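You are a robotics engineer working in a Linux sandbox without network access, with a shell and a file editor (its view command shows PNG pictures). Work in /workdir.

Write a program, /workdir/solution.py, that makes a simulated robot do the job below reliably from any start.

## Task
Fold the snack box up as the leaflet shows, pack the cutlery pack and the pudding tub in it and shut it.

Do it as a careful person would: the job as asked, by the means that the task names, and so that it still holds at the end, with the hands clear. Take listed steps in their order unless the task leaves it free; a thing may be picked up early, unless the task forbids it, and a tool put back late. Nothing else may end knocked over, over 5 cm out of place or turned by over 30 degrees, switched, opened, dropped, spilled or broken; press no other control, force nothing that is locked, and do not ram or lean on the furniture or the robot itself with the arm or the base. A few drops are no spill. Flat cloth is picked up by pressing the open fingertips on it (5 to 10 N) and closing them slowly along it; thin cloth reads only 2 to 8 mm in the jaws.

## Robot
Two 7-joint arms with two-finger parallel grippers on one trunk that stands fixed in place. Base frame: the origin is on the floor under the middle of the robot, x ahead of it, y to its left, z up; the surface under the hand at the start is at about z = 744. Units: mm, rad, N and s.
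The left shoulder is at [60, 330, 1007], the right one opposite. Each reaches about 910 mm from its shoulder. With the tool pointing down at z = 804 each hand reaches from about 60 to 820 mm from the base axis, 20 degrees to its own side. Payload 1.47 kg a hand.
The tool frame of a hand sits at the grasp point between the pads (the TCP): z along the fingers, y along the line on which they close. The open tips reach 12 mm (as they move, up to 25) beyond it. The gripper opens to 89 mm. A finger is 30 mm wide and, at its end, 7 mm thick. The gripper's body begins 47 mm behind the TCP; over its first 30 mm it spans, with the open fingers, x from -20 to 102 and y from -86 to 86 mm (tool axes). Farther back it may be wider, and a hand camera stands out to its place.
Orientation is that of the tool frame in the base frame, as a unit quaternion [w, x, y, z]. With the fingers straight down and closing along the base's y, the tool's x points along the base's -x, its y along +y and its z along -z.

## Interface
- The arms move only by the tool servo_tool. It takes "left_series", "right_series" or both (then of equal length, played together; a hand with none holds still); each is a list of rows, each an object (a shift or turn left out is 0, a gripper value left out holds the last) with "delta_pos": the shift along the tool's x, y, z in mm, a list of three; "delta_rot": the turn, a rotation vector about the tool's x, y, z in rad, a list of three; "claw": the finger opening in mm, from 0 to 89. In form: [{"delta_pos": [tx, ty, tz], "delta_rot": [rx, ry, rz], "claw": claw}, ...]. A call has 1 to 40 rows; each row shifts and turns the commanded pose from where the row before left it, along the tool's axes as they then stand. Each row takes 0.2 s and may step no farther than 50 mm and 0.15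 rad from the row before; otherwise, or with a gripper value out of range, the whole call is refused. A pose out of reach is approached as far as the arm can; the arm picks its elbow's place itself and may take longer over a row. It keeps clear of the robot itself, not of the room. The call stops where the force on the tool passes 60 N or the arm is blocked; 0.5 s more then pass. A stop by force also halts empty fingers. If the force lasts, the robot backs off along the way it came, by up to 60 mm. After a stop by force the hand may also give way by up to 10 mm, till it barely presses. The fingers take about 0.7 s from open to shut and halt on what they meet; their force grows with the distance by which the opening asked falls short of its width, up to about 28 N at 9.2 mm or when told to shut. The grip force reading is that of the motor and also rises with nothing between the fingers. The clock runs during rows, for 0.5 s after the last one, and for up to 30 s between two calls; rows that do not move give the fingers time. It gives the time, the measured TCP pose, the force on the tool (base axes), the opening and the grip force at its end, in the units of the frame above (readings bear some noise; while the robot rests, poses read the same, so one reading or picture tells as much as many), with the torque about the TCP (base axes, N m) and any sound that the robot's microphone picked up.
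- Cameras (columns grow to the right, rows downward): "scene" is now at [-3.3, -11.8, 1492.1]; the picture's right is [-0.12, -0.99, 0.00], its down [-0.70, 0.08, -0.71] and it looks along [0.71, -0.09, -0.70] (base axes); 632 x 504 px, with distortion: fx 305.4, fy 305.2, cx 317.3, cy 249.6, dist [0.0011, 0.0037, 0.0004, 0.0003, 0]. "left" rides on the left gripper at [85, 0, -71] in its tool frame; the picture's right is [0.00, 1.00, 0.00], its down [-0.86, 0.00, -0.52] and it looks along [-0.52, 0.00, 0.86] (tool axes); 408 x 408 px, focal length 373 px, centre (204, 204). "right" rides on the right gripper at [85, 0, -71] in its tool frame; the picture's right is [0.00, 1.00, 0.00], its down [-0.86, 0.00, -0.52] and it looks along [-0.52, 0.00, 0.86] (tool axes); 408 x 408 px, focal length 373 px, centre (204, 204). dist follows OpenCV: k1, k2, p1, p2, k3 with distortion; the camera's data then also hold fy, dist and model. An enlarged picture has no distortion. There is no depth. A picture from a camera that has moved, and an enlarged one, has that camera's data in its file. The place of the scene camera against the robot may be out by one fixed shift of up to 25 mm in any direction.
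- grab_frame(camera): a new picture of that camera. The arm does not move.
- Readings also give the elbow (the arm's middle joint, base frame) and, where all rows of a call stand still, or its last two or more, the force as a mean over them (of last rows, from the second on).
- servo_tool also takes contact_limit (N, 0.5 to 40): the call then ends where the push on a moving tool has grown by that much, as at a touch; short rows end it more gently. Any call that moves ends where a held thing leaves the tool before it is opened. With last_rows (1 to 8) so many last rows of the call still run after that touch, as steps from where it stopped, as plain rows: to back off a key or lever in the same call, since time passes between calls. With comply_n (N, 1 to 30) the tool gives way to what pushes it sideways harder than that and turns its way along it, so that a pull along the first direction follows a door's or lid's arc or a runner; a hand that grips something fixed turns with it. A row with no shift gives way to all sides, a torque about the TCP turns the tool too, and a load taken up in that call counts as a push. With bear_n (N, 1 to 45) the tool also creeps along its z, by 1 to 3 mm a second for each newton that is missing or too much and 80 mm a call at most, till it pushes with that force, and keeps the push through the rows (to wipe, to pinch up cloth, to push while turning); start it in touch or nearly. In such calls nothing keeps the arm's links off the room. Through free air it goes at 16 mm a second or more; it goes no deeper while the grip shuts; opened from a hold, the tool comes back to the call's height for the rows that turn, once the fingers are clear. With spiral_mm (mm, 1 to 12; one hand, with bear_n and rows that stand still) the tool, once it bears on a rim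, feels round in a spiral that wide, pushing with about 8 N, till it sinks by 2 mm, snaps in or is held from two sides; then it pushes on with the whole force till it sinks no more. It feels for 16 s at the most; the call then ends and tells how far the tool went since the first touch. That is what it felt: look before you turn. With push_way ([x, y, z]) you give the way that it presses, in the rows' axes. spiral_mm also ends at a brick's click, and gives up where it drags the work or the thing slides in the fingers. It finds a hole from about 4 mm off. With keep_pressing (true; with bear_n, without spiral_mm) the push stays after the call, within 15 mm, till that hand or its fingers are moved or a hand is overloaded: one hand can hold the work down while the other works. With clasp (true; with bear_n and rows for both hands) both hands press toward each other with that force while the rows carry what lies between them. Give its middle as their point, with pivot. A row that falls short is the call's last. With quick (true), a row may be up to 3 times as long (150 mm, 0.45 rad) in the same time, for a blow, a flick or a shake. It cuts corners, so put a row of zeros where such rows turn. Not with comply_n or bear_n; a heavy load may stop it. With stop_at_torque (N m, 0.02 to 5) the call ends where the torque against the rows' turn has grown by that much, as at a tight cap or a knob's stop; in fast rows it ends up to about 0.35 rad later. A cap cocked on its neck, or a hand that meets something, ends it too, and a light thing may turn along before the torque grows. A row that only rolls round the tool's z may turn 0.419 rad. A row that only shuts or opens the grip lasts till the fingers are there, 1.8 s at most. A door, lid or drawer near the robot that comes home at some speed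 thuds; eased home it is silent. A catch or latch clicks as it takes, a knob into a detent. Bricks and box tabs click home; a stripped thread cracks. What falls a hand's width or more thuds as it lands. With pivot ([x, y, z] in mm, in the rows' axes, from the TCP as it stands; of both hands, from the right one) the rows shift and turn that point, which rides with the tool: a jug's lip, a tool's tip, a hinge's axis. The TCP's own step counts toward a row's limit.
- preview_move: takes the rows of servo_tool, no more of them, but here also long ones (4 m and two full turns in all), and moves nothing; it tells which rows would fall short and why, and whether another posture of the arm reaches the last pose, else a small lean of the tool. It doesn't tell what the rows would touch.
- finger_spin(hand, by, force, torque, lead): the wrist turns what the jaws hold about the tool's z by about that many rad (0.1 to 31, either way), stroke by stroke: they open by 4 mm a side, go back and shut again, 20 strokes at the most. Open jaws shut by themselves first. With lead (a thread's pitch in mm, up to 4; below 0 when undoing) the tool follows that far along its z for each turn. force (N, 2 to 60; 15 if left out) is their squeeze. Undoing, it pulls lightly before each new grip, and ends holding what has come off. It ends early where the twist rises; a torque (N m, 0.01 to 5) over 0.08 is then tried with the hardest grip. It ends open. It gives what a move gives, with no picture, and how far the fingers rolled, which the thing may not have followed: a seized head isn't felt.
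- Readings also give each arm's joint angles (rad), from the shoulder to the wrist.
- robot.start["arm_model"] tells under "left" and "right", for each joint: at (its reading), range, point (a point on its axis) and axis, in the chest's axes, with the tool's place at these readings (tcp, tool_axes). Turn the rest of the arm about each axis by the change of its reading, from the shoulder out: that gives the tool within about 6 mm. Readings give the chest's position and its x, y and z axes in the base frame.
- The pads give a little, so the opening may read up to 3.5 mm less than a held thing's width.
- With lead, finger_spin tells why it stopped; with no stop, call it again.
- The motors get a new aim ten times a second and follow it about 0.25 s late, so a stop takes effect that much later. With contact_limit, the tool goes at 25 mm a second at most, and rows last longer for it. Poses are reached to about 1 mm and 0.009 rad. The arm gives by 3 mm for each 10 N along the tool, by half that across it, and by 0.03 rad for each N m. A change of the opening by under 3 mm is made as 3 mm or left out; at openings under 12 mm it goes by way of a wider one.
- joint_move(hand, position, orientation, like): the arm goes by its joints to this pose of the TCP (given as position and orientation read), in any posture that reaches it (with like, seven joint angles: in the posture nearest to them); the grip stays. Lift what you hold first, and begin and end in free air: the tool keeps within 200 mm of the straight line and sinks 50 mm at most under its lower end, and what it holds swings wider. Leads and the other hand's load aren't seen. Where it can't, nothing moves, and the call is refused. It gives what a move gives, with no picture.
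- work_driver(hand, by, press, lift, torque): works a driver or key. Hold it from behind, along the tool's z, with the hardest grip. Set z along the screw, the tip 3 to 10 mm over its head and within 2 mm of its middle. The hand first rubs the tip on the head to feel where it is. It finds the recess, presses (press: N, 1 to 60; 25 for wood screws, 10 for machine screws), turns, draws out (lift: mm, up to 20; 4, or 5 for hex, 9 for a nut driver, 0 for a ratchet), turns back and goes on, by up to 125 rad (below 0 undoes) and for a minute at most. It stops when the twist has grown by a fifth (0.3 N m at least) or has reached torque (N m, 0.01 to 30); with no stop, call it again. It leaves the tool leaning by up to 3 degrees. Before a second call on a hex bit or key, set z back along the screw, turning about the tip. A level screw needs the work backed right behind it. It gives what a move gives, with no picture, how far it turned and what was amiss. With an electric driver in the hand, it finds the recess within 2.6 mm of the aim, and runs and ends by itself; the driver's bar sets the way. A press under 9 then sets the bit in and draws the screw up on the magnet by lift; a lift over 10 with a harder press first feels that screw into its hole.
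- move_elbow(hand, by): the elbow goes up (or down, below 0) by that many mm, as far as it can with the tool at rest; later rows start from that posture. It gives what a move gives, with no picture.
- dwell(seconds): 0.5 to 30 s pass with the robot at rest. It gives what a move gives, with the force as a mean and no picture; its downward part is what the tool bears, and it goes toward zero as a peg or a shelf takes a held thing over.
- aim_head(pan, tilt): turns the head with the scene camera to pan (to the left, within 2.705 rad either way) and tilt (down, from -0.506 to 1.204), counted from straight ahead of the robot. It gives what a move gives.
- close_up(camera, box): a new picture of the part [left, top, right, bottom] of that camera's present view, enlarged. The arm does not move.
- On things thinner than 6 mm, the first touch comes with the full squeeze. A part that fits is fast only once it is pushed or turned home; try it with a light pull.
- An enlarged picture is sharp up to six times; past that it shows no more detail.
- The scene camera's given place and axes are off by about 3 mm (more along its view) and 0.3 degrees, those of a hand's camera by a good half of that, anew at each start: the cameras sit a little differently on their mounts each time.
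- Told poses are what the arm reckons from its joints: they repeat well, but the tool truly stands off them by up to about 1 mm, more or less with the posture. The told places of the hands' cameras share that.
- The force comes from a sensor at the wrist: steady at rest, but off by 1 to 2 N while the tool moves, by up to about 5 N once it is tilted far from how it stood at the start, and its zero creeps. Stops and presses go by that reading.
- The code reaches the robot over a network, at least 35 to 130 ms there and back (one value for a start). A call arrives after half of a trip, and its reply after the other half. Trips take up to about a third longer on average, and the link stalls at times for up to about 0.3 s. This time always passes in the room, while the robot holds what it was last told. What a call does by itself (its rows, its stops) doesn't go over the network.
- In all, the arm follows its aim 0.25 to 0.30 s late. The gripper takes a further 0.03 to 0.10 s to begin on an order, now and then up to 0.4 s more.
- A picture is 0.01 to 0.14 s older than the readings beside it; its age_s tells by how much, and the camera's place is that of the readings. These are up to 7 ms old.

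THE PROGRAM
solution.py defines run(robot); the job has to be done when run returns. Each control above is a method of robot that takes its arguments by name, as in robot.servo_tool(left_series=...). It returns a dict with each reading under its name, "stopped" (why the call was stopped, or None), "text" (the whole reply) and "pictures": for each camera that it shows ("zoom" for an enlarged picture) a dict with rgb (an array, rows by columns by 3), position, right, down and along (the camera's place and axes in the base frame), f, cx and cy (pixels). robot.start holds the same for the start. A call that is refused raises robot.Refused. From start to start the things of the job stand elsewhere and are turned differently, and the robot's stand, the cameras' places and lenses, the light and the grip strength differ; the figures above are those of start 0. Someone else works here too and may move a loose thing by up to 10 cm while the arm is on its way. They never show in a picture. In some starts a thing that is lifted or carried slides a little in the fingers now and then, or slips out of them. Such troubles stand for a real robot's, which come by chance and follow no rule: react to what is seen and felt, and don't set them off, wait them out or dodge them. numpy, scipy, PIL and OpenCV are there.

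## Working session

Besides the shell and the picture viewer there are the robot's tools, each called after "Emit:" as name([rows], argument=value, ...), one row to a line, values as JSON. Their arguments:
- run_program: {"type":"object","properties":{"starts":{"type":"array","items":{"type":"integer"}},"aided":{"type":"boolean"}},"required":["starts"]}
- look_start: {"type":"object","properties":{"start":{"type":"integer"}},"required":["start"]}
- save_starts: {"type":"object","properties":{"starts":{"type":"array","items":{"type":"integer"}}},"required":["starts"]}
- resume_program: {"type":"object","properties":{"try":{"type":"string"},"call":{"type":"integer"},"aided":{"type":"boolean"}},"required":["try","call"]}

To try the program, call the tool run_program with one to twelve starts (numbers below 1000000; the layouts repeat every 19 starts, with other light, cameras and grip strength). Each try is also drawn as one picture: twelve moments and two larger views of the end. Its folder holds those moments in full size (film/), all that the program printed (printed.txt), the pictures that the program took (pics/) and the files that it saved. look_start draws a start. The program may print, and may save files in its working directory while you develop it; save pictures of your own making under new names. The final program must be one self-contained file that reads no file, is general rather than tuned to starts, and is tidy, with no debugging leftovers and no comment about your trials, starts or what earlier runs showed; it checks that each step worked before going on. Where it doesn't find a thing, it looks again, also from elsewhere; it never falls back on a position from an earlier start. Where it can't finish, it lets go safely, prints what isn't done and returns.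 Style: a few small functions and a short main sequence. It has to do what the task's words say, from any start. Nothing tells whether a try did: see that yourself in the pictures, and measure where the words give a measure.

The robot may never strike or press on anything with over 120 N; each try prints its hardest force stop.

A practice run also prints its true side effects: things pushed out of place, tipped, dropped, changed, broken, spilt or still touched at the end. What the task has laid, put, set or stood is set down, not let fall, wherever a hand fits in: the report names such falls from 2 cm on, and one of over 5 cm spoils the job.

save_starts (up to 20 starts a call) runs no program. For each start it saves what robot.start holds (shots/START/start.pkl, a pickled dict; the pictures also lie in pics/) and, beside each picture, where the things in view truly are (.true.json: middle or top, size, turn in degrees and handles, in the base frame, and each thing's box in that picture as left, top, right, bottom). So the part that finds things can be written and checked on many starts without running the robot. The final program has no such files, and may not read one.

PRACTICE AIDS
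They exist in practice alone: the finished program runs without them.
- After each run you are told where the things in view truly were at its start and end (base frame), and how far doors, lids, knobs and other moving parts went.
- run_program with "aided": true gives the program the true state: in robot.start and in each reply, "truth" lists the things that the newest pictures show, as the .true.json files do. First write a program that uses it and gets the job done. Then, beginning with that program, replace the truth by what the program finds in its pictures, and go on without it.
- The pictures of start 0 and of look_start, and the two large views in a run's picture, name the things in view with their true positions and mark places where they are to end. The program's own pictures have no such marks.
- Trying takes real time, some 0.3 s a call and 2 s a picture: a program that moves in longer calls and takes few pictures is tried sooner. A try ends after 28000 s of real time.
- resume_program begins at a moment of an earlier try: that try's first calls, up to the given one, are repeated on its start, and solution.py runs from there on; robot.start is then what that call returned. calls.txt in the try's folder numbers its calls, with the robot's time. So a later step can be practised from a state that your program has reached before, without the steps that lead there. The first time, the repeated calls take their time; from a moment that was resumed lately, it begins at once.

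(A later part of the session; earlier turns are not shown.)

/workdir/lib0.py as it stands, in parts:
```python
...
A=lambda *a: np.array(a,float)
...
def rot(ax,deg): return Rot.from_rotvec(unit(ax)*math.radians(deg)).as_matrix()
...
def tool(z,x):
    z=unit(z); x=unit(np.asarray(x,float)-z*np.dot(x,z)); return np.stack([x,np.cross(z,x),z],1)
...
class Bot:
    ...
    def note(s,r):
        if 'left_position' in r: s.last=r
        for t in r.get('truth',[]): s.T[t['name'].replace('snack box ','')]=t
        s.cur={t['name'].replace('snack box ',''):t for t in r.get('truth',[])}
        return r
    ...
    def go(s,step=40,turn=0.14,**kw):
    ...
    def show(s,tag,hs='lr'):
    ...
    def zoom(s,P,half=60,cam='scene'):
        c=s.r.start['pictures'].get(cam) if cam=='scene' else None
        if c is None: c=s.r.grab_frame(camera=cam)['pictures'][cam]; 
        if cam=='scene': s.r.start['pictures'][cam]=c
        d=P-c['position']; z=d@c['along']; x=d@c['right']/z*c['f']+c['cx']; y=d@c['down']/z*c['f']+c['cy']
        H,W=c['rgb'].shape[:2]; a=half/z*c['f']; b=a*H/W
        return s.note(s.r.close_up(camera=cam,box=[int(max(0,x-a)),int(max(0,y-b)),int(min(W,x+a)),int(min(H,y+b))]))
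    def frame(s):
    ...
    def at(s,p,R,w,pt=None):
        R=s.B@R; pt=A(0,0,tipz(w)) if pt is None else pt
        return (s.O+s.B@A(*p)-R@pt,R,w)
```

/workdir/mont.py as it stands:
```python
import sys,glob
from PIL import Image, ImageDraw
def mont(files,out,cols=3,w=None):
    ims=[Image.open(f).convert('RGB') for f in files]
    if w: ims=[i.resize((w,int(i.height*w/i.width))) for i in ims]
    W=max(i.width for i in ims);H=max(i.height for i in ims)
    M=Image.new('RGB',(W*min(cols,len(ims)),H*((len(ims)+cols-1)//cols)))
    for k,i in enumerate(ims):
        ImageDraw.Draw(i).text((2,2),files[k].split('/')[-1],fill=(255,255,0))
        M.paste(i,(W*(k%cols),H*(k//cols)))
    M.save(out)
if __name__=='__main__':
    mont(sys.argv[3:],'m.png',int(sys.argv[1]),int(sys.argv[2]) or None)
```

```bash
cd /workdir && ls && cat lib0.py && cat pr.sh && sed -n '/^def run/,$p' solution.py
```

```text
lib0.py
m0.png
m1.png
mont.py
pics
pr.sh
rect.py
runs
shots
solution.py
start0
top.py
import json, math, numpy as np
from scipy.spatial.transform import Rotation as Rot
_L=open('log.txt','w')
def print(*a): _L.write(' '.join(map(str,a))+'\n'); _L.flush()
A=lambda *a: np.array(a,float)
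def unit(v): v=np.asarray(v,float); return v/np.linalg.norm(v)
def rot(ax,deg): return Rot.from_rotvec(unit(ax)*math.radians(deg)).as_matrix()
X,Y,Z=np.eye(3)
def tool(z,x):
    z=unit(z); x=unit(np.asarray(x,float)-z*np.dot(x,z)); return np.stack([x,np.cross(z,x),z],1)
DOWN=tool(-Z,-X)
def tipz(w): return math.sqrt(55**2-(w/2-9)**2)-29.8
def split(R,h):
    ax=np.cross(-Z,R[:,2]); n=np.linalg.norm(ax)
    sw=ax/n*math.atan2(n,-R[2,2]) if n>1e-9 else 0*ax
    x=Rot.from_rotvec(-sw).apply(R[:,0]); mid=math.radians(45 if h=='right' else -50)
    return A(sw[0],sw[1],(math.atan2(x[1],x[0])-mid+math.pi)%(2*math.pi)-math.pi+mid)
def join(a): return Rot.from_rotvec([a[0],a[1],0]).as_matrix()@tool(-Z,(math.cos(a[2]),math.sin(a[2]),0))
class Bot:
    def __init__(s,robot):
        s.r=robot; s.last=robot.start; s.cmd={}; s.T={}; s.note(robot.start)
        for h in('left','right'): s.sync(h)
    def note(s,r):
        if 'left_position' in r: s.last=r
        for t in r.get('truth',[]): s.T[t['name'].replace('snack box ','')]=t
        s.cur={t['name'].replace('snack box ',''):t for t in r.get('truth',[])}
        return r
    def pose(s,h):
        q=s.last[h+'_orientation']; return A(*s.last[h+'_position']),Rot.from_quat(q[1:]+q[:1]).as_matrix()
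    def sync(s,h): s.cmd[h]=s.pose(h)
    def F(s,h): return A(*s.last[h+'_wrist_force'])
    def go(s,step=40,turn=0.14,**kw):
        paths={h:kw.pop(h) for h in('left','right') if h in kw}
        paths={h:(p if isinstance(p,list) else [p]) for h,p in paths.items()}
        rows={h:[] for h in paths}
        for k in range(max(map(len,paths.values()))):
            goal={h:p[min(k,len(p)-1)] for h,p in paths.items()}
            n=1; ends={}
            for h,g in goal.items():
                p,R=s.cmd[h]; a,c=split(R,h),split(g[1],h); ends[h]=(a,c)
                n=max(n,math.ceil(np.linalg.norm(g[0]-p)/step),math.ceil(max(Rot.from_matrix(join(a+(c-a)*t).T@join(a+(c-a)*(t+.1))).magnitude() for t in(0,.45,.9))*10/turn))
            for h,g in goal.items():
                p,R=s.cmd[h]; dp=(g[0]-p)/n; a,c=ends[h]
                for i in range(n):
                    R2=join(a+(c-a)*(i+1)/n)
                    row={'delta_pos':(R.T@dp).tolist(),'delta_rot':Rot.from_matrix(R.T@R2).as_rotvec().tolist()}
                    if len(g)>2: row['claw']=g[2]
                    rows[h].append(row); R=R2
                s.cmd[h]=(g[0],g[1])
        N=len(next(iter(rows.values())))
        for i in range(0,N,40):
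            r=s.note(s.r.servo_tool(**{h+'_series':v[i:i+40] for h,v in rows.items()},**kw))
            if r['stopped']:
                print('STOP',r['stopped'][:90])
                for h in s.cmd: s.sync(h)
                break
        for h in paths:
            p,R=s.pose(h)
            if np.linalg.norm(p-s.cmd[h][0])>15 or Rot.from_matrix(R.T@s.cmd[h][1]).magnitude()>0.1:
                s.show('SHORT'); print(r['text']); raise RuntimeError('short')
        return r
    def show(s,tag,hs='lr'):
        o=tag; B=getattr(s,'B',np.eye(3)); f=lambda v:','.join('%.1f'%x for x in v)
        for h in('left','right'):
            if h[0] in hs: o+=f" |{h[0]} e{f(B.T@(s.pose(h)[0]-s.cmd[h][0]))} F{f(B.T@s.F(h))} w{s.last[h+'_gripper_width']}"
        for k in s.last:
            if 'sound' in k or 'hear' in k: o+=f' {k}:{s.last[k]}'
        o+=' | '+' '.join(''.join(w[0] for w in n.split()).upper()+'=%.0f'%t['now'] for n,t in sorted(s.cur.items()) if abs(t.get('now',0))>0.9)
        t=s.cur.get('snack box')
        if t and hasattr(s,'O'): o+=' box %s %d %d'%(','.join('%.0f'%x for x in B.T@(t['centre']-s.O)),t['yaw'],t['tilt'])
        print(o)
    def zoom(s,P,half=60,cam='scene'):
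        c=s.r.start['pictures'].get(cam) if cam=='scene' else None
        if c is None: c=s.r.grab_frame(camera=cam)['pictures'][cam]; 
        if cam=='scene': s.r.start['pictures'][cam]=c
        d=P-c['position']; z=d@c['along']; x=d@c['right']/z*c['f']+c['cx']; y=d@c['down']/z*c['f']+c['cy']
        H,W=c['rgb'].shape[:2]; a=half/z*c['f']; b=a*H/W
        return s.note(s.r.close_up(camera=cam,box=[int(max(0,x-a)),int(max(0,y-b)),int(min(W,x+a)),int(min(H,y+b))]))
    def frame(s):
        K={'front wall':(0,-58.5),'back wall':(0,58.5),'left outer wall':(-100.85,0),'right outer wall':(100.85,0)}
        a=[(0,0)];w=[s.cur['snack box']['centre'][:2]]
        for n,k in K.items():
            if n in s.cur: a.append(k); w.append(s.cur[n]['pivot'][:2])
        for sd,g in(('left',-1),('right',1)):
            if abs(s.cur.get(sd+' outer wall',{'now':9})['now'])<2:
                for n,u in((' wall top',162.85),(' inner wall',167.7)):
                    if sd+n in s.cur: a.append((g*u,0)); w.append(s.cur[sd+n]['pivot'][:2])
        a=np.array(a)@[1,1j]; w=np.array(w)@[1,1j]
        e=np.sum((w-w.mean())*np.conj(a-a.mean())); e/=abs(e); o=w.mean()-e*a.mean()
        s.O=A(o.real,o.imag,s.z0); s.B=rot(Z,math.degrees(np.angle(e)))
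        return s.O.round(1),round(math.degrees(np.angle(e)),2)
    def at(s,p,R,w,pt=None):
        R=s.B@R; pt=A(0,0,tipz(w)) if pt is None else pt
        return (s.O+s.B@A(*p)-R@pt,R,w)
rm -f m.png; D=$(ls -d runs/* | tail -1); echo $D; cat $D/printed.txt $D/log.txt | cut -c1-${W:-260}; ls $D/pics/*zoom.png >/dev/null 2>&1 && python3 mont.py ${1:-3} ${2:-0} $D/pics/*zoom.png
def run(robot):
    b=Bot(robot); b.z0=738.4
    print(b.frame())
    H=rot(Y,-25)@tool(-Z,-X); hp=A(15,0,24.3)
    R=lambda a:rot(X,a)@tool(-Z,-Y)
    pt=A(-15,0,tipz(0))
    b.go(right=b.at((-25,-126,100),R(0),0,pt),left=b.at((-200,30,150),H,0,hp))
    b.note(robot.grab_frame(camera='scene'))
    b.go(left=b.at((-35,35,10),H,0,hp),right=b.at((-25,-124,10),R(-1),0,pt))
    b.go(left=b.at((-37,33,-17),H,0,hp),right=b.at((-25,-124,0),R(-1),0,pt),step=3); b.show('lpress')
    z=0.3
    b.go(right=b.at((-25,-118,z),R(-1),0,pt),step=4); b.show('push')
    def arc(a,r,t,u=45): return b.at((u,-58.5-r*math.cos(math.radians(a)),z+r*math.sin(math.radians(a))),R(t),0,pt)
    b.go(right=[arc(5,55,1,-25),arc(12,52,12,-25)],step=10); b.show('lift')
    b.go(right=[arc(19,48,24,-25),arc(28,42,30,-25)],step=10); b.show('lift')
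    b.go(right=[arc(45,40,15,-25)],step=10); b.show('45','r')
    if b.cur['front wall']['now']<20: return b.zoom(b.O,300)
    b.frame(); b.go(right=[arc(45,40,0)],step=20); b.show('45','r')
    c=45
    for a in(30,20,60,40,20,90,70,50,30,120,90,60,40,150,120,90,60,40,90,40):
        b.go(right=[arc(x,45,0) for x in np.linspace(c,a,5)[1:]],step=30); b.show('a%d'%a,'r'); c=a
    b.note(robot.dwell(seconds=10)); b.show('dwell')
    b.go(right=[arc(x,45,0) for x in np.linspace(c,160,8)[1:]],step=30); b.show('a160','r')
    b.note(robot.dwell(seconds=5)); b.show('dwell')
    b.go(right=[arc(x,45,0) for x in np.linspace(160,40,8)[1:]],step=30); b.show('a40','r')
    b.note(robot.dwell(seconds=10)); b.show('dwell')
    b.zoom(b.O,300)
```

View /workdir/start0/pics/000_scene.png

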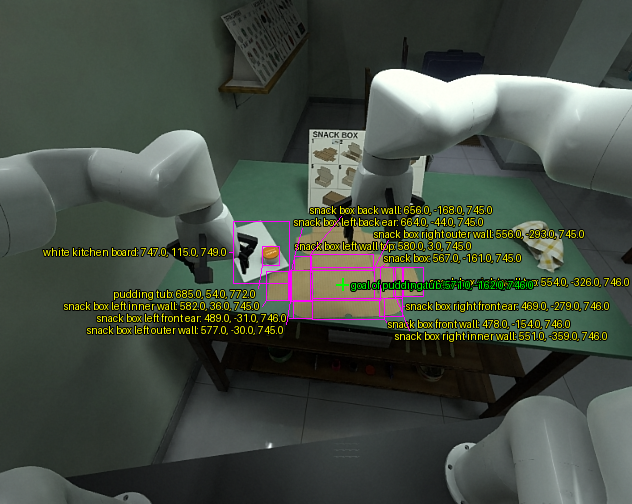

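```bash
cd /workdir && sed -i 's/s.cmd\[h\]\[0\])>15 or/s.cmd[h][0])>28 or/' lib0.py solution.py && grep -n '>28' solution.py | head
```

```text
59:            if np.linalg.norm(p-s.cmd[h][0])>28 or Rot.from_matrix(R.T@s.cmd[h][1]).magnitude()>0.1:
```

Emit:
run_program(starts=[10], aided=true)

```text
start 10: the program ran to its end; ended at 80 s after 35 calls; force stops 0; side effects: snack box is still touched; picture: runs/018_start10/film.png
truly, at the start (base frame, mm): snack box middle [490.0, -201.0, 739.0], turned -92.0 degrees; cutlery pack middle [656.0, 57.0, 755.0], turned 11.0 degrees; snack box inside top [494.0, -201.0, 740.0], turned -92.0 degrees; pudding tub middle [751.0, 156.0, 764.0], turned -77.0 degrees; snack box right outer wall middle [484.0, -333.0, 739.0], turned to -0.0 degrees (shut 90.0, open 0.0); snack box right back ear middle [572.0, -329.0, 739.0], turned to 0.0 degrees (shut 90.0, open 0.0); snack box right wall top middle [483.0, -366.0, 739.0], turned to -0.0 degrees (shut 90.0, open 0.0); snack box back wall middle [579.0, -205.0, 739.0], turned to -0.0 degrees (shut 90.0, open 0.0); snack box right inner wall middle [481.0, -399.0, 739.0], turned to 0.0 degrees (shut 90.0, open 0.0); snack box right front ear middle [397.0, -321.0, 739.0], turned to -0.0 degrees (shut 90.0, open 0.0); snack box right lid wing middle [664.0, -324.0, 739.0], turned to 0.0 degrees (shut 90.0, open 0.0); snack box front wall middle [401.0, -197.0, 739.0], turned to 0.0 degrees (shut 90.0, open 0.0); snack box lid middle [668.0, -209.0, 739.0], turned to 0.0 degrees (shut 90.0, open 0.0); snack box left inner wall middle [498.0, -3.0, 739.0], turned to 0.0 degrees (shut 90.0, open 0.0); snack box left back ear middle [583.0, -80.0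, 739.0], turned to 0.0 degrees (shut 90.0, open 0.0); snack box left outer wall middle [496.0, -69.0, 739.0], turned to -0.0 degrees (shut 90.0, open 0.0)
truly, at the end (base frame, mm): snack box middle [514.0, -204.0, 739.0], turned -90.0 degrees; cutlery pack middle [660.0, 58.0, 755.0], turned 12.0 degrees; snack box inside top [518.0, -204.0, 740.0], turned -90.0 degrees; pudding tub middle [754.0, 158.0, 764.0], turned -76.0 degrees; snack box front wall middle [425.0, -204.0, 742.0], turned to 5.3 degrees (shut 90.0, open 0.0); snack box back wall middle [603.0, -204.0, 739.0], turned to 0.0 degrees (shut 90.0, open 0.0); snack box right front ear middle [426.0, -328.0, 742.0], turned to 0.0 degrees (shut 90.0, open 0.0); snack box left outer wall middle [514.0, -72.0, 739.0], turned to 0.0 degrees (shut 90.0, open 0.0); snack box left back ear middle [602.0, -79.0, 739.0], turned to 0.2 degrees (shut 90.0, open 0.0); snack box left wall top middle [514.0, -38.0, 739.0], turned to 0.0 degrees (shut 90.0, open 0.0); snack box left front ear middle [426.0, -79.0, 742.0], turned to -0.0 degrees (shut 90.0, open 0.0); snack box right outer wall middle [514.0, -336.0, 739.0], turned to 0.0 degrees (shut 90.0, open 0.0); snack box lid middle [692.0, -203.0, 739.0], turned to 0.0 degrees (shut 90.0, open 0.0); snack box left inner wall middle [514.0, -6.0, 739.0], turned to 0.1 degrees (shut 90.0, open 0.0); snack box right wall top middle [514.0, -369.0, 739.0], turned to 0.0 degrees (shut 90.0, open 0.0); snack box left lid wing middle [693.0, -88.0, 739.0], turned to 0.0 degrees (shut 90.0, open 0.0)
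truly, parts that move: snack box right outer wall turns from 90 (shut) to 0 (open) degrees: -0 at the start, -0 to -0 on the way, 0 at the end; snack box right back ear turns from 90 (shut) to 0 (open) degrees: 0 at the start, 0 to 0 on the way, 0 at the end; snack box right wall top turns from 90 (shut) to 0 (open) degrees: -0 at the start, -0 to -0 on the way, 0 at the end; snack box back wall turns from 90 (shut) to 0 (open) degrees: -0 at the start, -0 to -0 on the way, 0 at the end; snack box right inner wall turns from 90 (shut) to 0 (open) degrees: 0 at the start, 0 to 0 on the way, 0 at the end; snack box right front ear turns from 90 (shut) to 0 (open) degrees: -0 at the start, -0 to -0 on the way, 0 at the end; snack box right lid wing turns from 90 (shut) to 0 (open) degrees: 0 at the start, 0 to 0 on the way, 0 at the end; snack box front wall turns from 90 (shut) to 0 (open) degrees: 0 at the start, 0 to 22.7 on the way, 5.3 at the end
```

```bash
cd /workdir && bash pr.sh 1; ls runs/018_start10/film
```

```text
runs/018_start10
(array([ 489.7, -200.8,  738.4]), -92.42)
lpress |l e2.3,1.4,17.7 F-8.0,-9.0,22.4 w0.0 |r e-0.2,-0.7,-0.2 F0.9,-0.9,3.1 w0.0 |  box 0,0,1 -92 0
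push |l e2.4,1.5,17.7 F-7.5,-8.7,21.7 w0.0 |r e0.3,-1.7,-0.5 F2.2,-4.0,6.5 w0.0 |  box 0,0,1 -92 0
lift |l e3.0,5.4,17.8 F-4.5,-2.2,19.7 w0.0 |r e-0.2,-3.6,-2.7 F-0.3,-5.7,-0.8 w0.0 | FW=8 box 1,6,1 -93 0
lift |l e2.3,8.9,17.8 F-2.6,2.7,17.2 w0.0 |r e0.7,-8.4,-3.9 F1.3,-14.6,1.0 w0.0 | FW=14 box 1,13,1 -93 0
45 |r e0.7,-7.3,-3.4 F2.2,-14.4,3.6 w0.0 | FW=23 box -1,20,1 -92 0
45 |r e-0.0,-0.4,-1.2 F0.2,0.0,-0.1 w0.0 | FW=5 box 2,4,1 -90 0
a30 |r e0.6,-0.3,-1.0 F-0.0,0.1,-0.1 w0.0 | FW=5 box 2,4,1 -90 0
a20 |r e-0.4,-1.2,-1.2 F-0.1,0.1,-0.1 w0.0 | FW=5 box 2,4,1 -90 0
a60 |r e-0.2,-0.8,-0.9 F-0.4,-0.1,0.0 w0.0 | FW=5 box 2,4,1 -90 0
a40 |r e0.1,0.0,-0.8 F0.1,-0.3,0.2 w0.0 | FW=5 box 2,4,1 -90 0
a20 |r e-0.4,-0.4,-1.6 F0.3,-0.1,0.3 w0.0 | FW=5 box 2,4,1 -90 0
a90 |r e-0.6,-0.2,-1.4 F-0.2,-0.0,-0.3 w0.0 | FW=5 box 2,4,1 -90 0
a70 |r e0.4,-0.0,-1.5 F-0.0,0.2,0.1 w0.0 | FW=5 box 2,4,1 -90 0
a50 |r e0.0,-0.8,-1.6 F0.1,0.0,-0.2 w0.0 | FW=5 box 2,4,1 -90 0
a30 |r e-0.3,-0.7,-1.3 F0.2,0.2,-0.1 w0.0 | FW=5 box 2,4,1 -90 0
a120 |r e0.1,-0.1,-1.7 F0.5,0.0,-0.1 w0.0 | FW=5 box 2,4,1 -90 0
a90 |r e-0.2,-0.9,-1.9 F0.2,0.0,0.5 w0.0 | FW=5 box 2,4,1 -90 0
a60 |r e0.2,-0.3,-0.8 F0.2,-0.1,-0.1 w0.0 | FW=5 box 2,4,1 -90 0
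a40 |r e-0.3,-1.3,-1.4 F0.2,-0.3,0.1 w0.0 | FW=5 box 2,4,1 -90 0
a150 |r e-0.2,0.1,-1.4 F-0.2,-0.0,0.3 w0.0 | FW=5 box 2,4,1 -90 0
a120 |r e0.1,-1.3,-1.7 F0.1,0.0,-0.2 w0.0 | FW=5 box 2,4,1 -90 0
a90 |r e0.1,-0.6,-1.7 F0.0,0.0,-0.2 w0.0 | FW=5 box 2,4,1 -90 0
a60 |r e0.0,-0.7,-1.1 F0.0,-0.1,0.0 w0.0 | FW=5 box 2,4,1 -90 0
a40 |r e0.3,-0.5,-1.2 F0.1,-0.1,0.1 w0.0 | FW=5 box 2,4,1 -90 0
a90 |r e0.1,-1.3,-1.1 F-0.0,0.1,-0.2 w0.0 | FW=5 box 2,4,1 -90 0
a40 |r e-0.4,-1.0,-1.2 F-0.1,0.1,0.1 w0.0 | FW=5 box 2,4,1 -90 0
dwell |l e1.9,10.1,17.8 F-1.7,4.6,16.2 w0.0 |r e-0.5,-0.9,-1.2 F-0.2,0.2,0.0 w0.0 | FW=5 box 2,4,1 -90 0
a160 |r e-0.2,-0.9,-1.9 F-0.1,-0.0,0.4 w0.0 | FW=5 box 2,4,1 -90 0
dwell |l e2.0,9.9,17.7 F-1.9,4.0,16.5 w0.0 |r e-0.1,-1.3,-1.7 F0.0,0.0,0.2 w0.0 | FW=5 box 2,4,1 -90 0
a40 |r e0.3,-1.6,-1.7 F-0.1,0.2,0.0 w0.0 | FW=5 box 2,4,1 -90 0
dwell |l e2.1,9.8,17.7 F-2.0,3.9,16.6 w0.0 |r e-0.0,-1.1,-1.4 F-0.5,0.2,0.1 w0.0 | FW=5 box 2,4,1 -90 0
00_0s.png
01_7s.png
02_8s.png
03_19s.png
04_25s.png
05_31s.png
06_37s.png
07_43s.png
08_49s.png
09_67s.png
10_80s.png
11_80s.png
```

View /workdir/runs/018_start10/film.png

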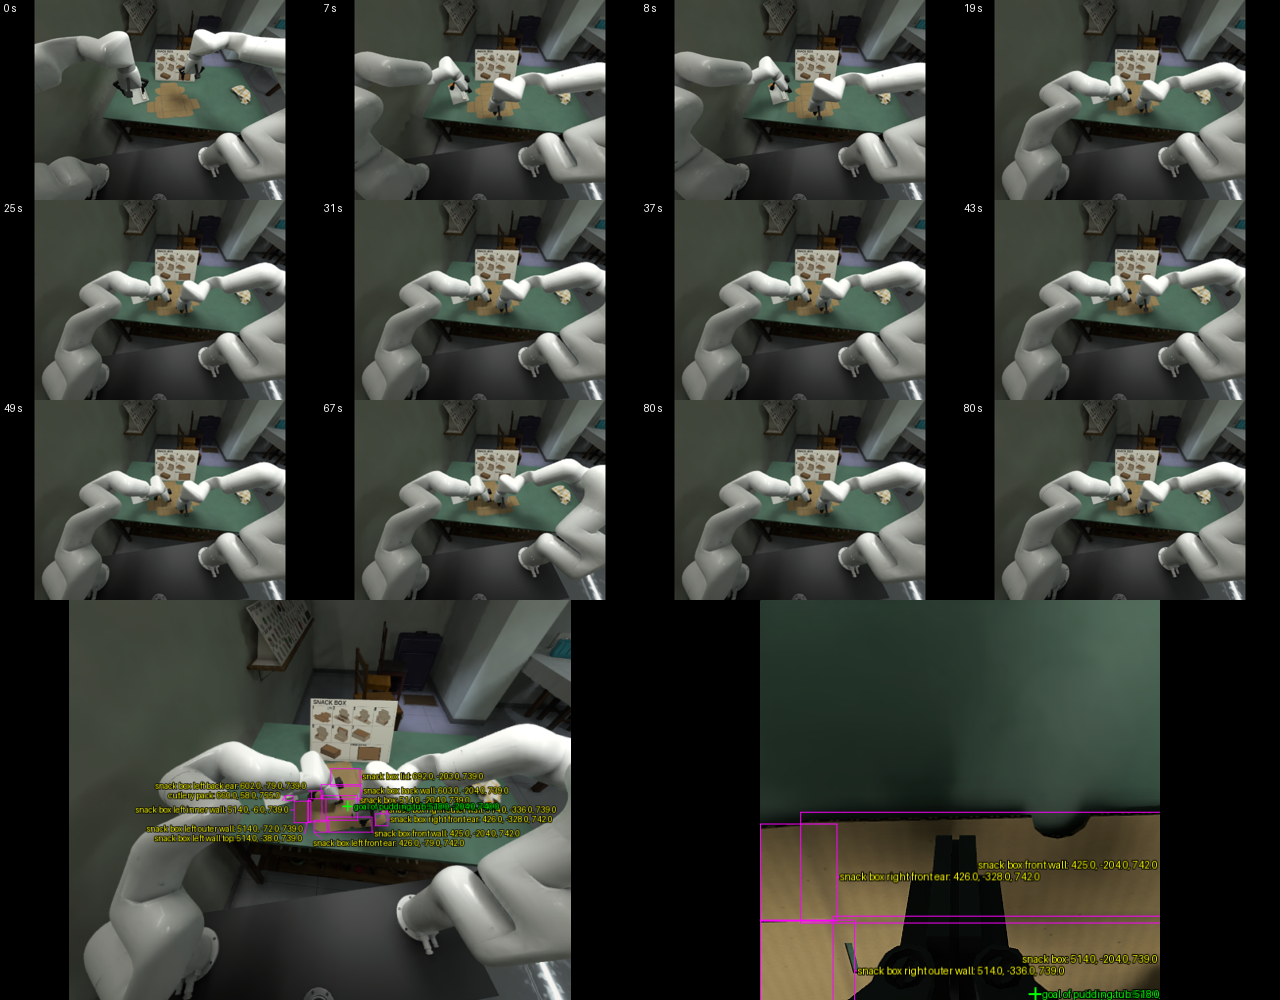

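```bash
cd /workdir && cat lib0.py - > solution.py <<'E'
def run(robot):
    b=Bot(robot); b.z0=738.4
    print(b.frame())
    H=rot(Y,-25)@tool(-Z,-X); hp=A(15,0,24.3)
    R=lambda a:rot(X,a)@tool(-Z,-Y)
    pt=A(-15,0,tipz(0))
    b.go(right=b.at((-25,-126,100),R(0),0,pt),left=b.at((-200,30,150),H,0,hp))
    b.note(robot.grab_frame(camera='scene'))
    b.go(left=b.at((-35,35,10),H,0,hp),right=b.at((-25,-124,10),R(-1),0,pt))
    b.go(left=b.at((-37,33,-17),H,0,hp),right=b.at((-25,-124,0),R(-1),0,pt),step=3); b.show('lpress')
    z=0.3
    b.go(right=b.at((-25,-118,z),R(-1),0,pt),step=4); b.show('push')
    def arc(a,r,t,u=45): return b.at((u,-58.5-r*math.cos(math.radians(a)),z+r*math.sin(math.radians(a))),R(t),0,pt)
    b.go(right=[arc(5,55,1,-25),arc(12,53,12,-25)],step=10); b.show('lift')
    b.go(right=[arc(19,52,24,-25),arc(30,52,25,-25)],step=10); b.show('lift')
    b.go(right=[arc(45,52,25,-25),arc(60,50,20,-25)],step=10); b.show('60','r')
    if b.cur['front wall']['now']<30: return b.zoom(b.O,300)
    b.frame(); b.go(right=[arc(55,45,0,-25),arc(55,45,0)],step=20); b.show('55','r')
    c=55
    for a in(40,30,20,10,90,70,50,30,10,120,90,60,40,20,150,120,90,60,40,20,90,40):
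        b.go(right=[arc(x,45,0) for x in np.linspace(c,a,5)[1:]],step=30); b.show('a%d'%a,'r'); c=a
    b.note(robot.dwell(seconds=10)); b.show('dwell')
    b.go(right=[arc(x,45,0) for x in np.linspace(c,160,8)[1:]],step=30); b.show('a160','r')
    b.note(robot.dwell(seconds=5)); b.show('dwell')
    b.go(right=[arc(x,45,0) for x in np.linspace(160,30,8)[1:]],step=30); b.show('a30','r')
    b.note(robot.dwell(seconds=10)); b.show('dwell')
    b.zoom(b.O,300)
E
```

```text
(no output)
```

Emit:
run_program(starts=[10], aided=true)

```text
start 10: the program ran to its end; ended at 18 s after 9 calls; force stops 0; side effects: snack box is still touched; picture: runs/019_start10/film.png
truly, at the start (base frame, mm): snack box middle [490.0, -201.0, 739.0], turned -92.0 degrees; cutlery pack middle [656.0, 57.0, 755.0], turned 11.0 degrees; snack box inside top [494.0, -201.0, 740.0], turned -92.0 degrees; pudding tub middle [751.0, 156.0, 764.0], turned -77.0 degrees; snack box right outer wall middle [484.0, -333.0, 739.0], turned to -0.0 degrees (shut 90.0, open 0.0); snack box right back ear middle [572.0, -329.0, 739.0], turned to 0.0 degrees (shut 90.0, open 0.0); snack box right wall top middle [483.0, -366.0, 739.0], turned to -0.0 degrees (shut 90.0, open 0.0); snack box back wall middle [579.0, -205.0, 739.0], turned to -0.0 degrees (shut 90.0, open 0.0); snack box right inner wall middle [481.0, -399.0, 739.0], turned to 0.0 degrees (shut 90.0, open 0.0); snack box right front ear middle [397.0, -321.0, 739.0], turned to -0.0 degrees (shut 90.0, open 0.0); snack box right lid wing middle [664.0, -324.0, 739.0], turned to 0.0 degrees (shut 90.0, open 0.0); snack box front wall middle [401.0, -197.0, 739.0], turned to 0.0 degrees (shut 90.0, open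 0.0); snack box lid middle [668.0, -209.0, 739.0], turned to 0.0 degrees (shut 90.0, open 0.0); snack box left inner wall middle [498.0, -3.0, 739.0], turned to 0.0 degrees (shut 90.0, open 0.0); snack box left back ear middle [583.0, -80.0, 739.0], turned to 0.0 degrees (shut 90.0, open 0.0); snack box left outer wall middle [496.0, -69.0, 739.0], turned to -0.0 degrees (shut 90.0, open 0.0)
truly, at the end (base frame, mm): snack box middle [500.0, -202.0, 739.0], turned -93.0 degrees; cutlery pack middle [656.0, 57.0, 755.0], turned 11.0 degrees; pudding tub middle [751.0, 156.0, 764.0], turned -77.0 degrees; snack box front wall middle [412.0, -197.0, 746.0], turned to 13.5 degrees (shut 90.0, open 0.0); snack box back wall middle [590.0, -207.0, 739.0], turned to 0.0 degrees (shut 90.0, open 0.0); snack box left outer wall middle [507.0, -70.0, 739.0], turned to 0.0 degrees (shut 90.0, open 0.0); snack box left back ear middle [595.0, -83.0, 739.0], turned to 0.1 degrees (shut 90.0, open 0.0); snack box left front ear middle [420.0, -73.0, 746.0], turned to 0.0 degrees (shut 90.0, open 0.0); snack box left wall top middle [509.0, -37.0, 739.0], turned to 0.0 degrees (shut 90.0, open 0.0); snack box lid middle [678.0, -212.0, 739.0], turned to -0.0 degrees (shut 90.0, open 0.0); snack box right front ear middle [406.0, -322.0, 746.0], turned to 0.0 degrees (shut 90.0, open 0.0); snack box right back ear middle [581.0, -331.0, 739.0], turned to 0.0 degrees (shut 90.0, open 0.0); snack box right outer wall middle [493.0, -334.0, 739.0], turned to 0.0 degrees (shut 90.0, open 0.0); snack box left inner wall middle [511.0, -4.0, 739.0], turned to -0.0 degrees (shut 90.0, open 0.0); snack box left lid wing middle [686.0, -96.0, 739.0], turned to 0.0 degrees (shut 90.0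, open 0.0); snack box right lid wing middle [673.0, -328.0, 739.0], turned to 0.0 degrees (shut 90.0, open 0.0)
truly, parts that move: snack box right outer wall turns from 90 (shut) to 0 (open) degrees: -0 at the start, -0 to -0 on the way, 0 at the end; snack box right back ear turns from 90 (shut) to 0 (open) degrees: 0 at the start, 0 to 0 on the way, 0 at the end; snack box right wall top turns from 90 (shut) to 0 (open) degrees: -0 at the start, -0 to -0 on the way, -0 at the end; snack box back wall turns from 90 (shut) to 0 (open) degrees: -0 at the start, -0 to -0 on the way, 0 at the end; snack box right inner wall turns from 90 (shut) to 0 (open) degrees: 0 at the start, 0 to 0 on the way, 0 at the end; snack box right front ear turns from 90 (shut) to 0 (open) degrees: -0 at the start, -0 to -0 on the way, 0 at the end; snack box right lid wing turns from 90 (shut) to 0 (open) degrees: 0 at the start, 0 to 0 on the way, 0 at the end; snack box front wall turns from 90 (shut) to 0 (open) degrees: 0 at the start, 0 to 21.3 on the way, 13.5 at the end
```

```bash
cd /workdir && bash pr.sh 1
```

```text
runs/019_start10
(array([ 489.7, -200.8,  738.4]), -92.42)
lpress |l e2.3,1.5,17.7 F-8.0,-8.6,22.5 w0.0 |r e-0.2,-1.0,-0.2 F0.7,-2.5,4.4 w0.0 |  box 0,0,1 -92 0
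push |l e2.4,1.7,17.7 F-7.5,-7.9,21.7 w0.0 |r e0.1,-1.6,-0.4 F1.8,-3.8,6.3 w0.0 |  box 0,0,1 -92 0
lift |l e3.0,5.5,17.7 F-4.3,-1.9,19.5 w0.0 |r e0.3,-2.5,-2.6 F1.0,-5.0,-0.6 w0.0 | FW=8 box 1,6,1 -93 0
lift |l e3.1,6.0,17.7 F-3.5,-0.6,18.4 w0.0 |r e0.2,-4.3,-2.9 F2.0,-7.5,0.4 w0.0 | FW=21 box 1,7,1 -93 0
60 |r e0.4,-0.1,-1.7 F0.4,-0.1,-0.2 w0.0 | FW=14 box 1,10,1 -93 0
```

```bash
cd /workdir && cat lib0.py - > solution.py <<'E'
def run(robot):
    b=Bot(robot); b.z0=738.4
    print(b.frame())
    H=rot(Y,-25)@tool(-Z,-X); hp=A(15,0,24.3)
    R=lambda a:rot(X,a)@tool(-Z,-Y)
    pt=A(-15,0,tipz(0))
    b.go(right=b.at((-25,-126,100),R(0),0,pt),left=b.at((-200,30,150),H,0,hp))
    b.note(robot.grab_frame(camera='scene'))
    b.go(left=b.at((-35,35,10),H,0,hp),right=b.at((-25,-124,10),R(-1),0,pt))
    b.go(left=b.at((-37,33,-17),H,0,hp),right=b.at((-25,-124,0),R(-1),0,pt),step=3); b.show('lpress')
    z=0.3
    b.go(right=b.at((-25,-118,z),R(-1),0,pt),step=4); b.show('push')
    def arc(a,r,t,u=45): return b.at((u,-58.5-r*math.cos(math.radians(a)),z+r*math.sin(math.radians(a))),R(t),0,pt)
    b.go(right=[arc(5,55,1,-25),arc(12,53,12,-25)],step=10); b.show('lift')
    b.go(right=[arc(19,52,24,-25),arc(30,52,25,-25)],step=10); b.show('lift')
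    b.go(right=[arc(22,72,0,-25)],step=10); b.show('off')
    b.frame()
    b.go(right=[arc(2,68,0,-25),arc(2,57,0,-25)],step=10); b.show('again')
    b.go(right=[arc(12,53,10,-25),arc(25,52,20,-25),arc(45,48,20,-25)],step=10); b.show('again')
    if b.cur['front wall']['now']<30: return b.zoom(b.O,300)
    b.frame(); b.go(right=[arc(50,45,0,-25),arc(50,45,0)],step=20); b.show('50','r')
    c=50
    for a in(40,30,10,90,70,50,30,120,90,60,150,120,90,60):
        b.go(right=[arc(x,45,0) for x in np.linspace(c,a,5)[1:]],step=30); b.show('a%d'%a,'r'); c=a
    b.note(robot.dwell(seconds=5)); b.show('dwell')
    b.note(robot.dwell(seconds=10)); b.show('dwell')
    b.note(robot.dwell(seconds=20)); b.show('dwell')
    b.zoom(b.O,300)
E
```

```text
(no output)
```

Emit:
run_program(starts=[10], aided=true)

```text
start 10: the program ran to its end; ended at 83 s after 29 calls; force stops 0; side effects: snack box is still touched; picture: runs/020_start10/film.png
truly, at the start (base frame, mm): snack box middle [490.0, -201.0, 739.0], turned -92.0 degrees; cutlery pack middle [656.0, 57.0, 755.0], turned 11.0 degrees; snack box inside top [494.0, -201.0, 740.0], turned -92.0 degrees; pudding tub middle [751.0, 156.0, 764.0], turned -77.0 degrees; snack box right outer wall middle [484.0, -333.0, 739.0], turned to -0.0 degrees (shut 90.0, open 0.0); snack box right back ear middle [572.0, -329.0, 739.0], turned to 0.0 degrees (shut 90.0, open 0.0); snack box right wall top middle [483.0, -366.0, 739.0], turned to -0.0 degrees (shut 90.0, open 0.0); snack box back wall middle [579.0, -205.0, 739.0], turned to -0.0 degrees (shut 90.0, open 0.0); snack box right inner wall middle [481.0, -399.0, 739.0], turned to 0.0 degrees (shut 90.0, open 0.0); snack box right front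 ear middle [397.0, -321.0, 739.0], turned to -0.0 degrees (shut 90.0, open 0.0); snack box right lid wing middle [664.0, -324.0, 739.0], turned to 0.0 degrees (shut 90.0, open 0.0); snack box front wall middle [401.0, -197.0, 739.0], turned to 0.0 degrees (shut 90.0, open 0.0); snack box lid middle [668.0, -209.0, 739.0], turned to 0.0 degrees (shut 90.0, open 0.0); snack box left inner wall middle [498.0, -3.0, 739.0], turned to 0.0 degrees (shut 90.0, open 0.0); snack box left back ear middle [583.0, -80.0, 739.0], turned to 0.0 degrees (shut 90.0, open 0.0); snack box left outer wall middle [496.0, -69.0, 739.0], turned to -0.0 degrees (shut 90.0, open 0.0)
truly, at the end (base frame, mm): snack box middle [515.0, -218.0, 739.0], turned -77.0 degrees; cutlery pack middle [656.0, 57.0, 755.0], turned 11.0 degrees; snack box inside top [519.0, -217.0, 740.0], turned -77.0 degrees; pudding tub middle [751.0, 156.0, 764.0], turned -77.0 degrees; snack box front wall middle [433.0, -237.0, 756.0], turned to 32.7 degrees (shut 90.0, open 0.0); snack box back wall middle [602.0, -198.0, 739.0], turned to 0.0 degrees (shut 90.0, open 0.0); snack box left outer wall middle [485.0, -89.0, 739.0], turned to 0.0 degrees (shut 90.0, open 0.0); snack box left back ear middle [572.0, -77.0, 739.0], turned to 0.2 degrees (shut 90.0, open 0.0); snack box left wall top middle [477.0, -57.0, 739.0], turned to -0.0 degrees (shut 90.0, open 0.0); snack box left front ear middle [406.0, -116.0, 755.0], turned to -0.0 degrees (shut 90.0, open 0.0); snack box right front ear middle [462.0, -358.0, 755.0], turned to -0.0 degrees (shut 90.0, open 0.0); snack box lid middle [688.0, -178.0, 739.0], turned to 0.0 degrees (shut 90.0, open 0.0); snack box left inner wall middle [470.0, -25.0, 739.0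], turned to -0.0 degrees (shut 90.0, open 0.0); snack box right outer wall middle [545.0, -346.0, 739.0], turned to -0.0 degrees (shut 90.0, open 0.0); snack box left lid wing middle [663.0, -64.0, 739.0], turned to 0.0 degrees (shut 90.0, open 0.0); snack box right back ear middle [629.0, -319.0, 739.0], turned to 0.1 degrees (shut 90.0, open 0.0)
truly, parts that move: snack box right outer wall turns from 90 (shut) to 0 (open) degrees: -0 at the start, -0 to -0 on the way, -0 at the end; snack box right back ear turns from 90 (shut) to 0 (open) degrees: 0 at the start, 0 to 0.1 on the way, 0.1 at the end; snack box right wall top turns from 90 (shut) to 0 (open) degrees: -0 at the start, -0 to -0 on the way, 0 at the end; snack box back wall turns from 90 (shut) to 0 (open) degrees: -0 at the start, -0 to -0 on the way, 0 at the end; snack box right inner wall turns from 90 (shut) to 0 (open) degrees: 0 at the start, 0 to 0 on the way, 0 at the end; snack box right front ear turns from 90 (shut) to 0 (open) degrees: -0 at the start, -0 to -0 on the way, -0 at the end; snack box right lid wing turns from 90 (shut) to 0 (open) degrees: 0 at the start, 0 to 0 on the way, 0 at the end; snack box front wall turns from 90 (shut) to 0 (open) degrees: 0 at the start, 0 to 70.3 on the way, 32.7 at the end
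```

```bash
cd /workdir && bash pr.sh 1
```

```text
runs/020_start10
(array([ 489.7, -200.8,  738.4]), -92.42)
lpress |l e2.5,1.5,17.7 F-8.1,-8.7,22.1 w0.0 |r e-0.2,-0.2,-0.2 F1.9,-1.5,4.2 w0.0 |  box 0,0,1 -92 0
push |l e2.5,1.5,17.7 F-7.7,-8.5,21.8 w0.0 |r e-0.0,-1.8,-0.7 F1.8,-5.2,6.7 w0.0 |  box 0,0,1 -92 0
lift |l e3.1,5.2,17.8 F-4.3,-2.3,19.5 w0.0 |r e-0.0,-2.6,-2.3 F-0.1,-4.4,-0.7 w0.0 | FW=9 box 1,6,1 -93 0
lift |l e3.0,5.7,17.8 F-4.8,-1.5,19.4 w0.0 |r e-0.2,-4.0,-2.4 F-1.8,-6.9,0.2 w0.0 | FW=22 box 1,7,1 -93 0
off |l e3.0,5.7,17.8 F-4.4,-1.6,19.2 w0.0 |r e-0.0,0.8,-1.6 F0.0,0.0,-0.1 w0.0 | FW=4 box 1,7,1 -93 0
again |l e3.0,5.7,17.8 F-4.2,-1.4,18.9 w0.0 |r e0.1,-4.3,-2.3 F-0.2,-8.7,1.9 w0.0 | FW=3 box 0,0,1 -93 0
again |l e2.7,8.4,17.7 F-2.7,1.9,17.7 w0.0 |r e-0.6,-1.8,-1.5 F-0.5,-3.7,0.3 w0.0 | FW=44 box -0,5,1 -93 0
50 |r e-2.7,-0.4,-1.6 F-5.7,-1.2,-1.0 w0.0 | FW=41 box 15,9,1 -79 0
a40 |r e-1.5,0.7,-1.1 F-3.0,-0.4,-0.1 w0.0 | FW=35 box 15,9,1 -79 0
a30 |r e0.1,-0.2,-1.3 F-0.9,-1.1,0.4 w0.0 | FW=27 box 15,9,1 -79 0
a10 |r e-0.4,-0.5,-1.0 F-0.1,-0.1,0.0 w0.0 | FW=22 box 15,9,1 -79 0
a90 |r e-1.2,-2.0,-0.7 F-0.7,-2.4,1.3 w0.0 | FW=70 box 15,13,1 -77 0
a70 |r e-0.2,-0.4,-1.1 F-1.3,-1.0,-0.5 w0.0 | FW=52 box 15,13,1 -77 0
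a50 |r e0.3,-1.0,-1.2 F0.1,-0.3,0.3 w0.0 | FW=33 box 15,13,1 -77 0
a30 |r e0.2,-0.1,-1.4 F-0.3,0.4,0.1 w0.0 | FW=33 box 15,13,1 -77 0
a120 |r e0.1,-0.7,-1.8 F-0.3,-0.0,0.2 w0.0 | FW=33 box 15,13,1 -77 0
a90 |r e0.5,-0.6,-1.6 F-0.1,-0.0,-0.2 w0.0 | FW=33 box 15,13,1 -77 0
a60 |r e0.3,-0.4,-1.5 F-0.2,-0.3,0.1 w0.0 | FW=33 box 15,13,1 -77 0
a150 |r e-0.0,-0.3,-1.5 F0.3,0.0,0.4 w0.0 | FW=33 box 15,13,1 -77 0
a120 |r e-0.2,-0.8,-1.8 F-0.1,-0.1,0.0 w0.0 | FW=33 box 15,13,1 -77 0
a90 |r e-0.1,-0.9,-1.3 F-0.0,0.1,0.0 w0.0 | FW=33 box 15,13,1 -77 0
a60 |r e-0.1,-0.7,-1.1 F-0.3,-0.2,0.1 w0.0 | FW=33 box 15,13,1 -77 0
dwell |l e5.9,6.3,17.7 F0.9,0.9,16.8 w0.0 |r e-0.2,-0.7,-1.1 F0.0,-0.3,0.1 w0.0 | FW=33 box 15,13,1 -77 0
dwell |l e5.9,6.2,17.7 F0.9,0.7,17.1 w0.0 |r e-0.2,-0.7,-1.1 F0.2,-0.1,0.2 w0.0 | FW=33 box 15,13,1 -77 0
dwell |l e5.8,6.2,17.7 F0.7,0.8,17.3 w0.0 |r e-0.2,-0.7,-1.1 F-0.1,-0.2,0.2 w0.0 | FW=33 box 15,13,1 -77 0
```

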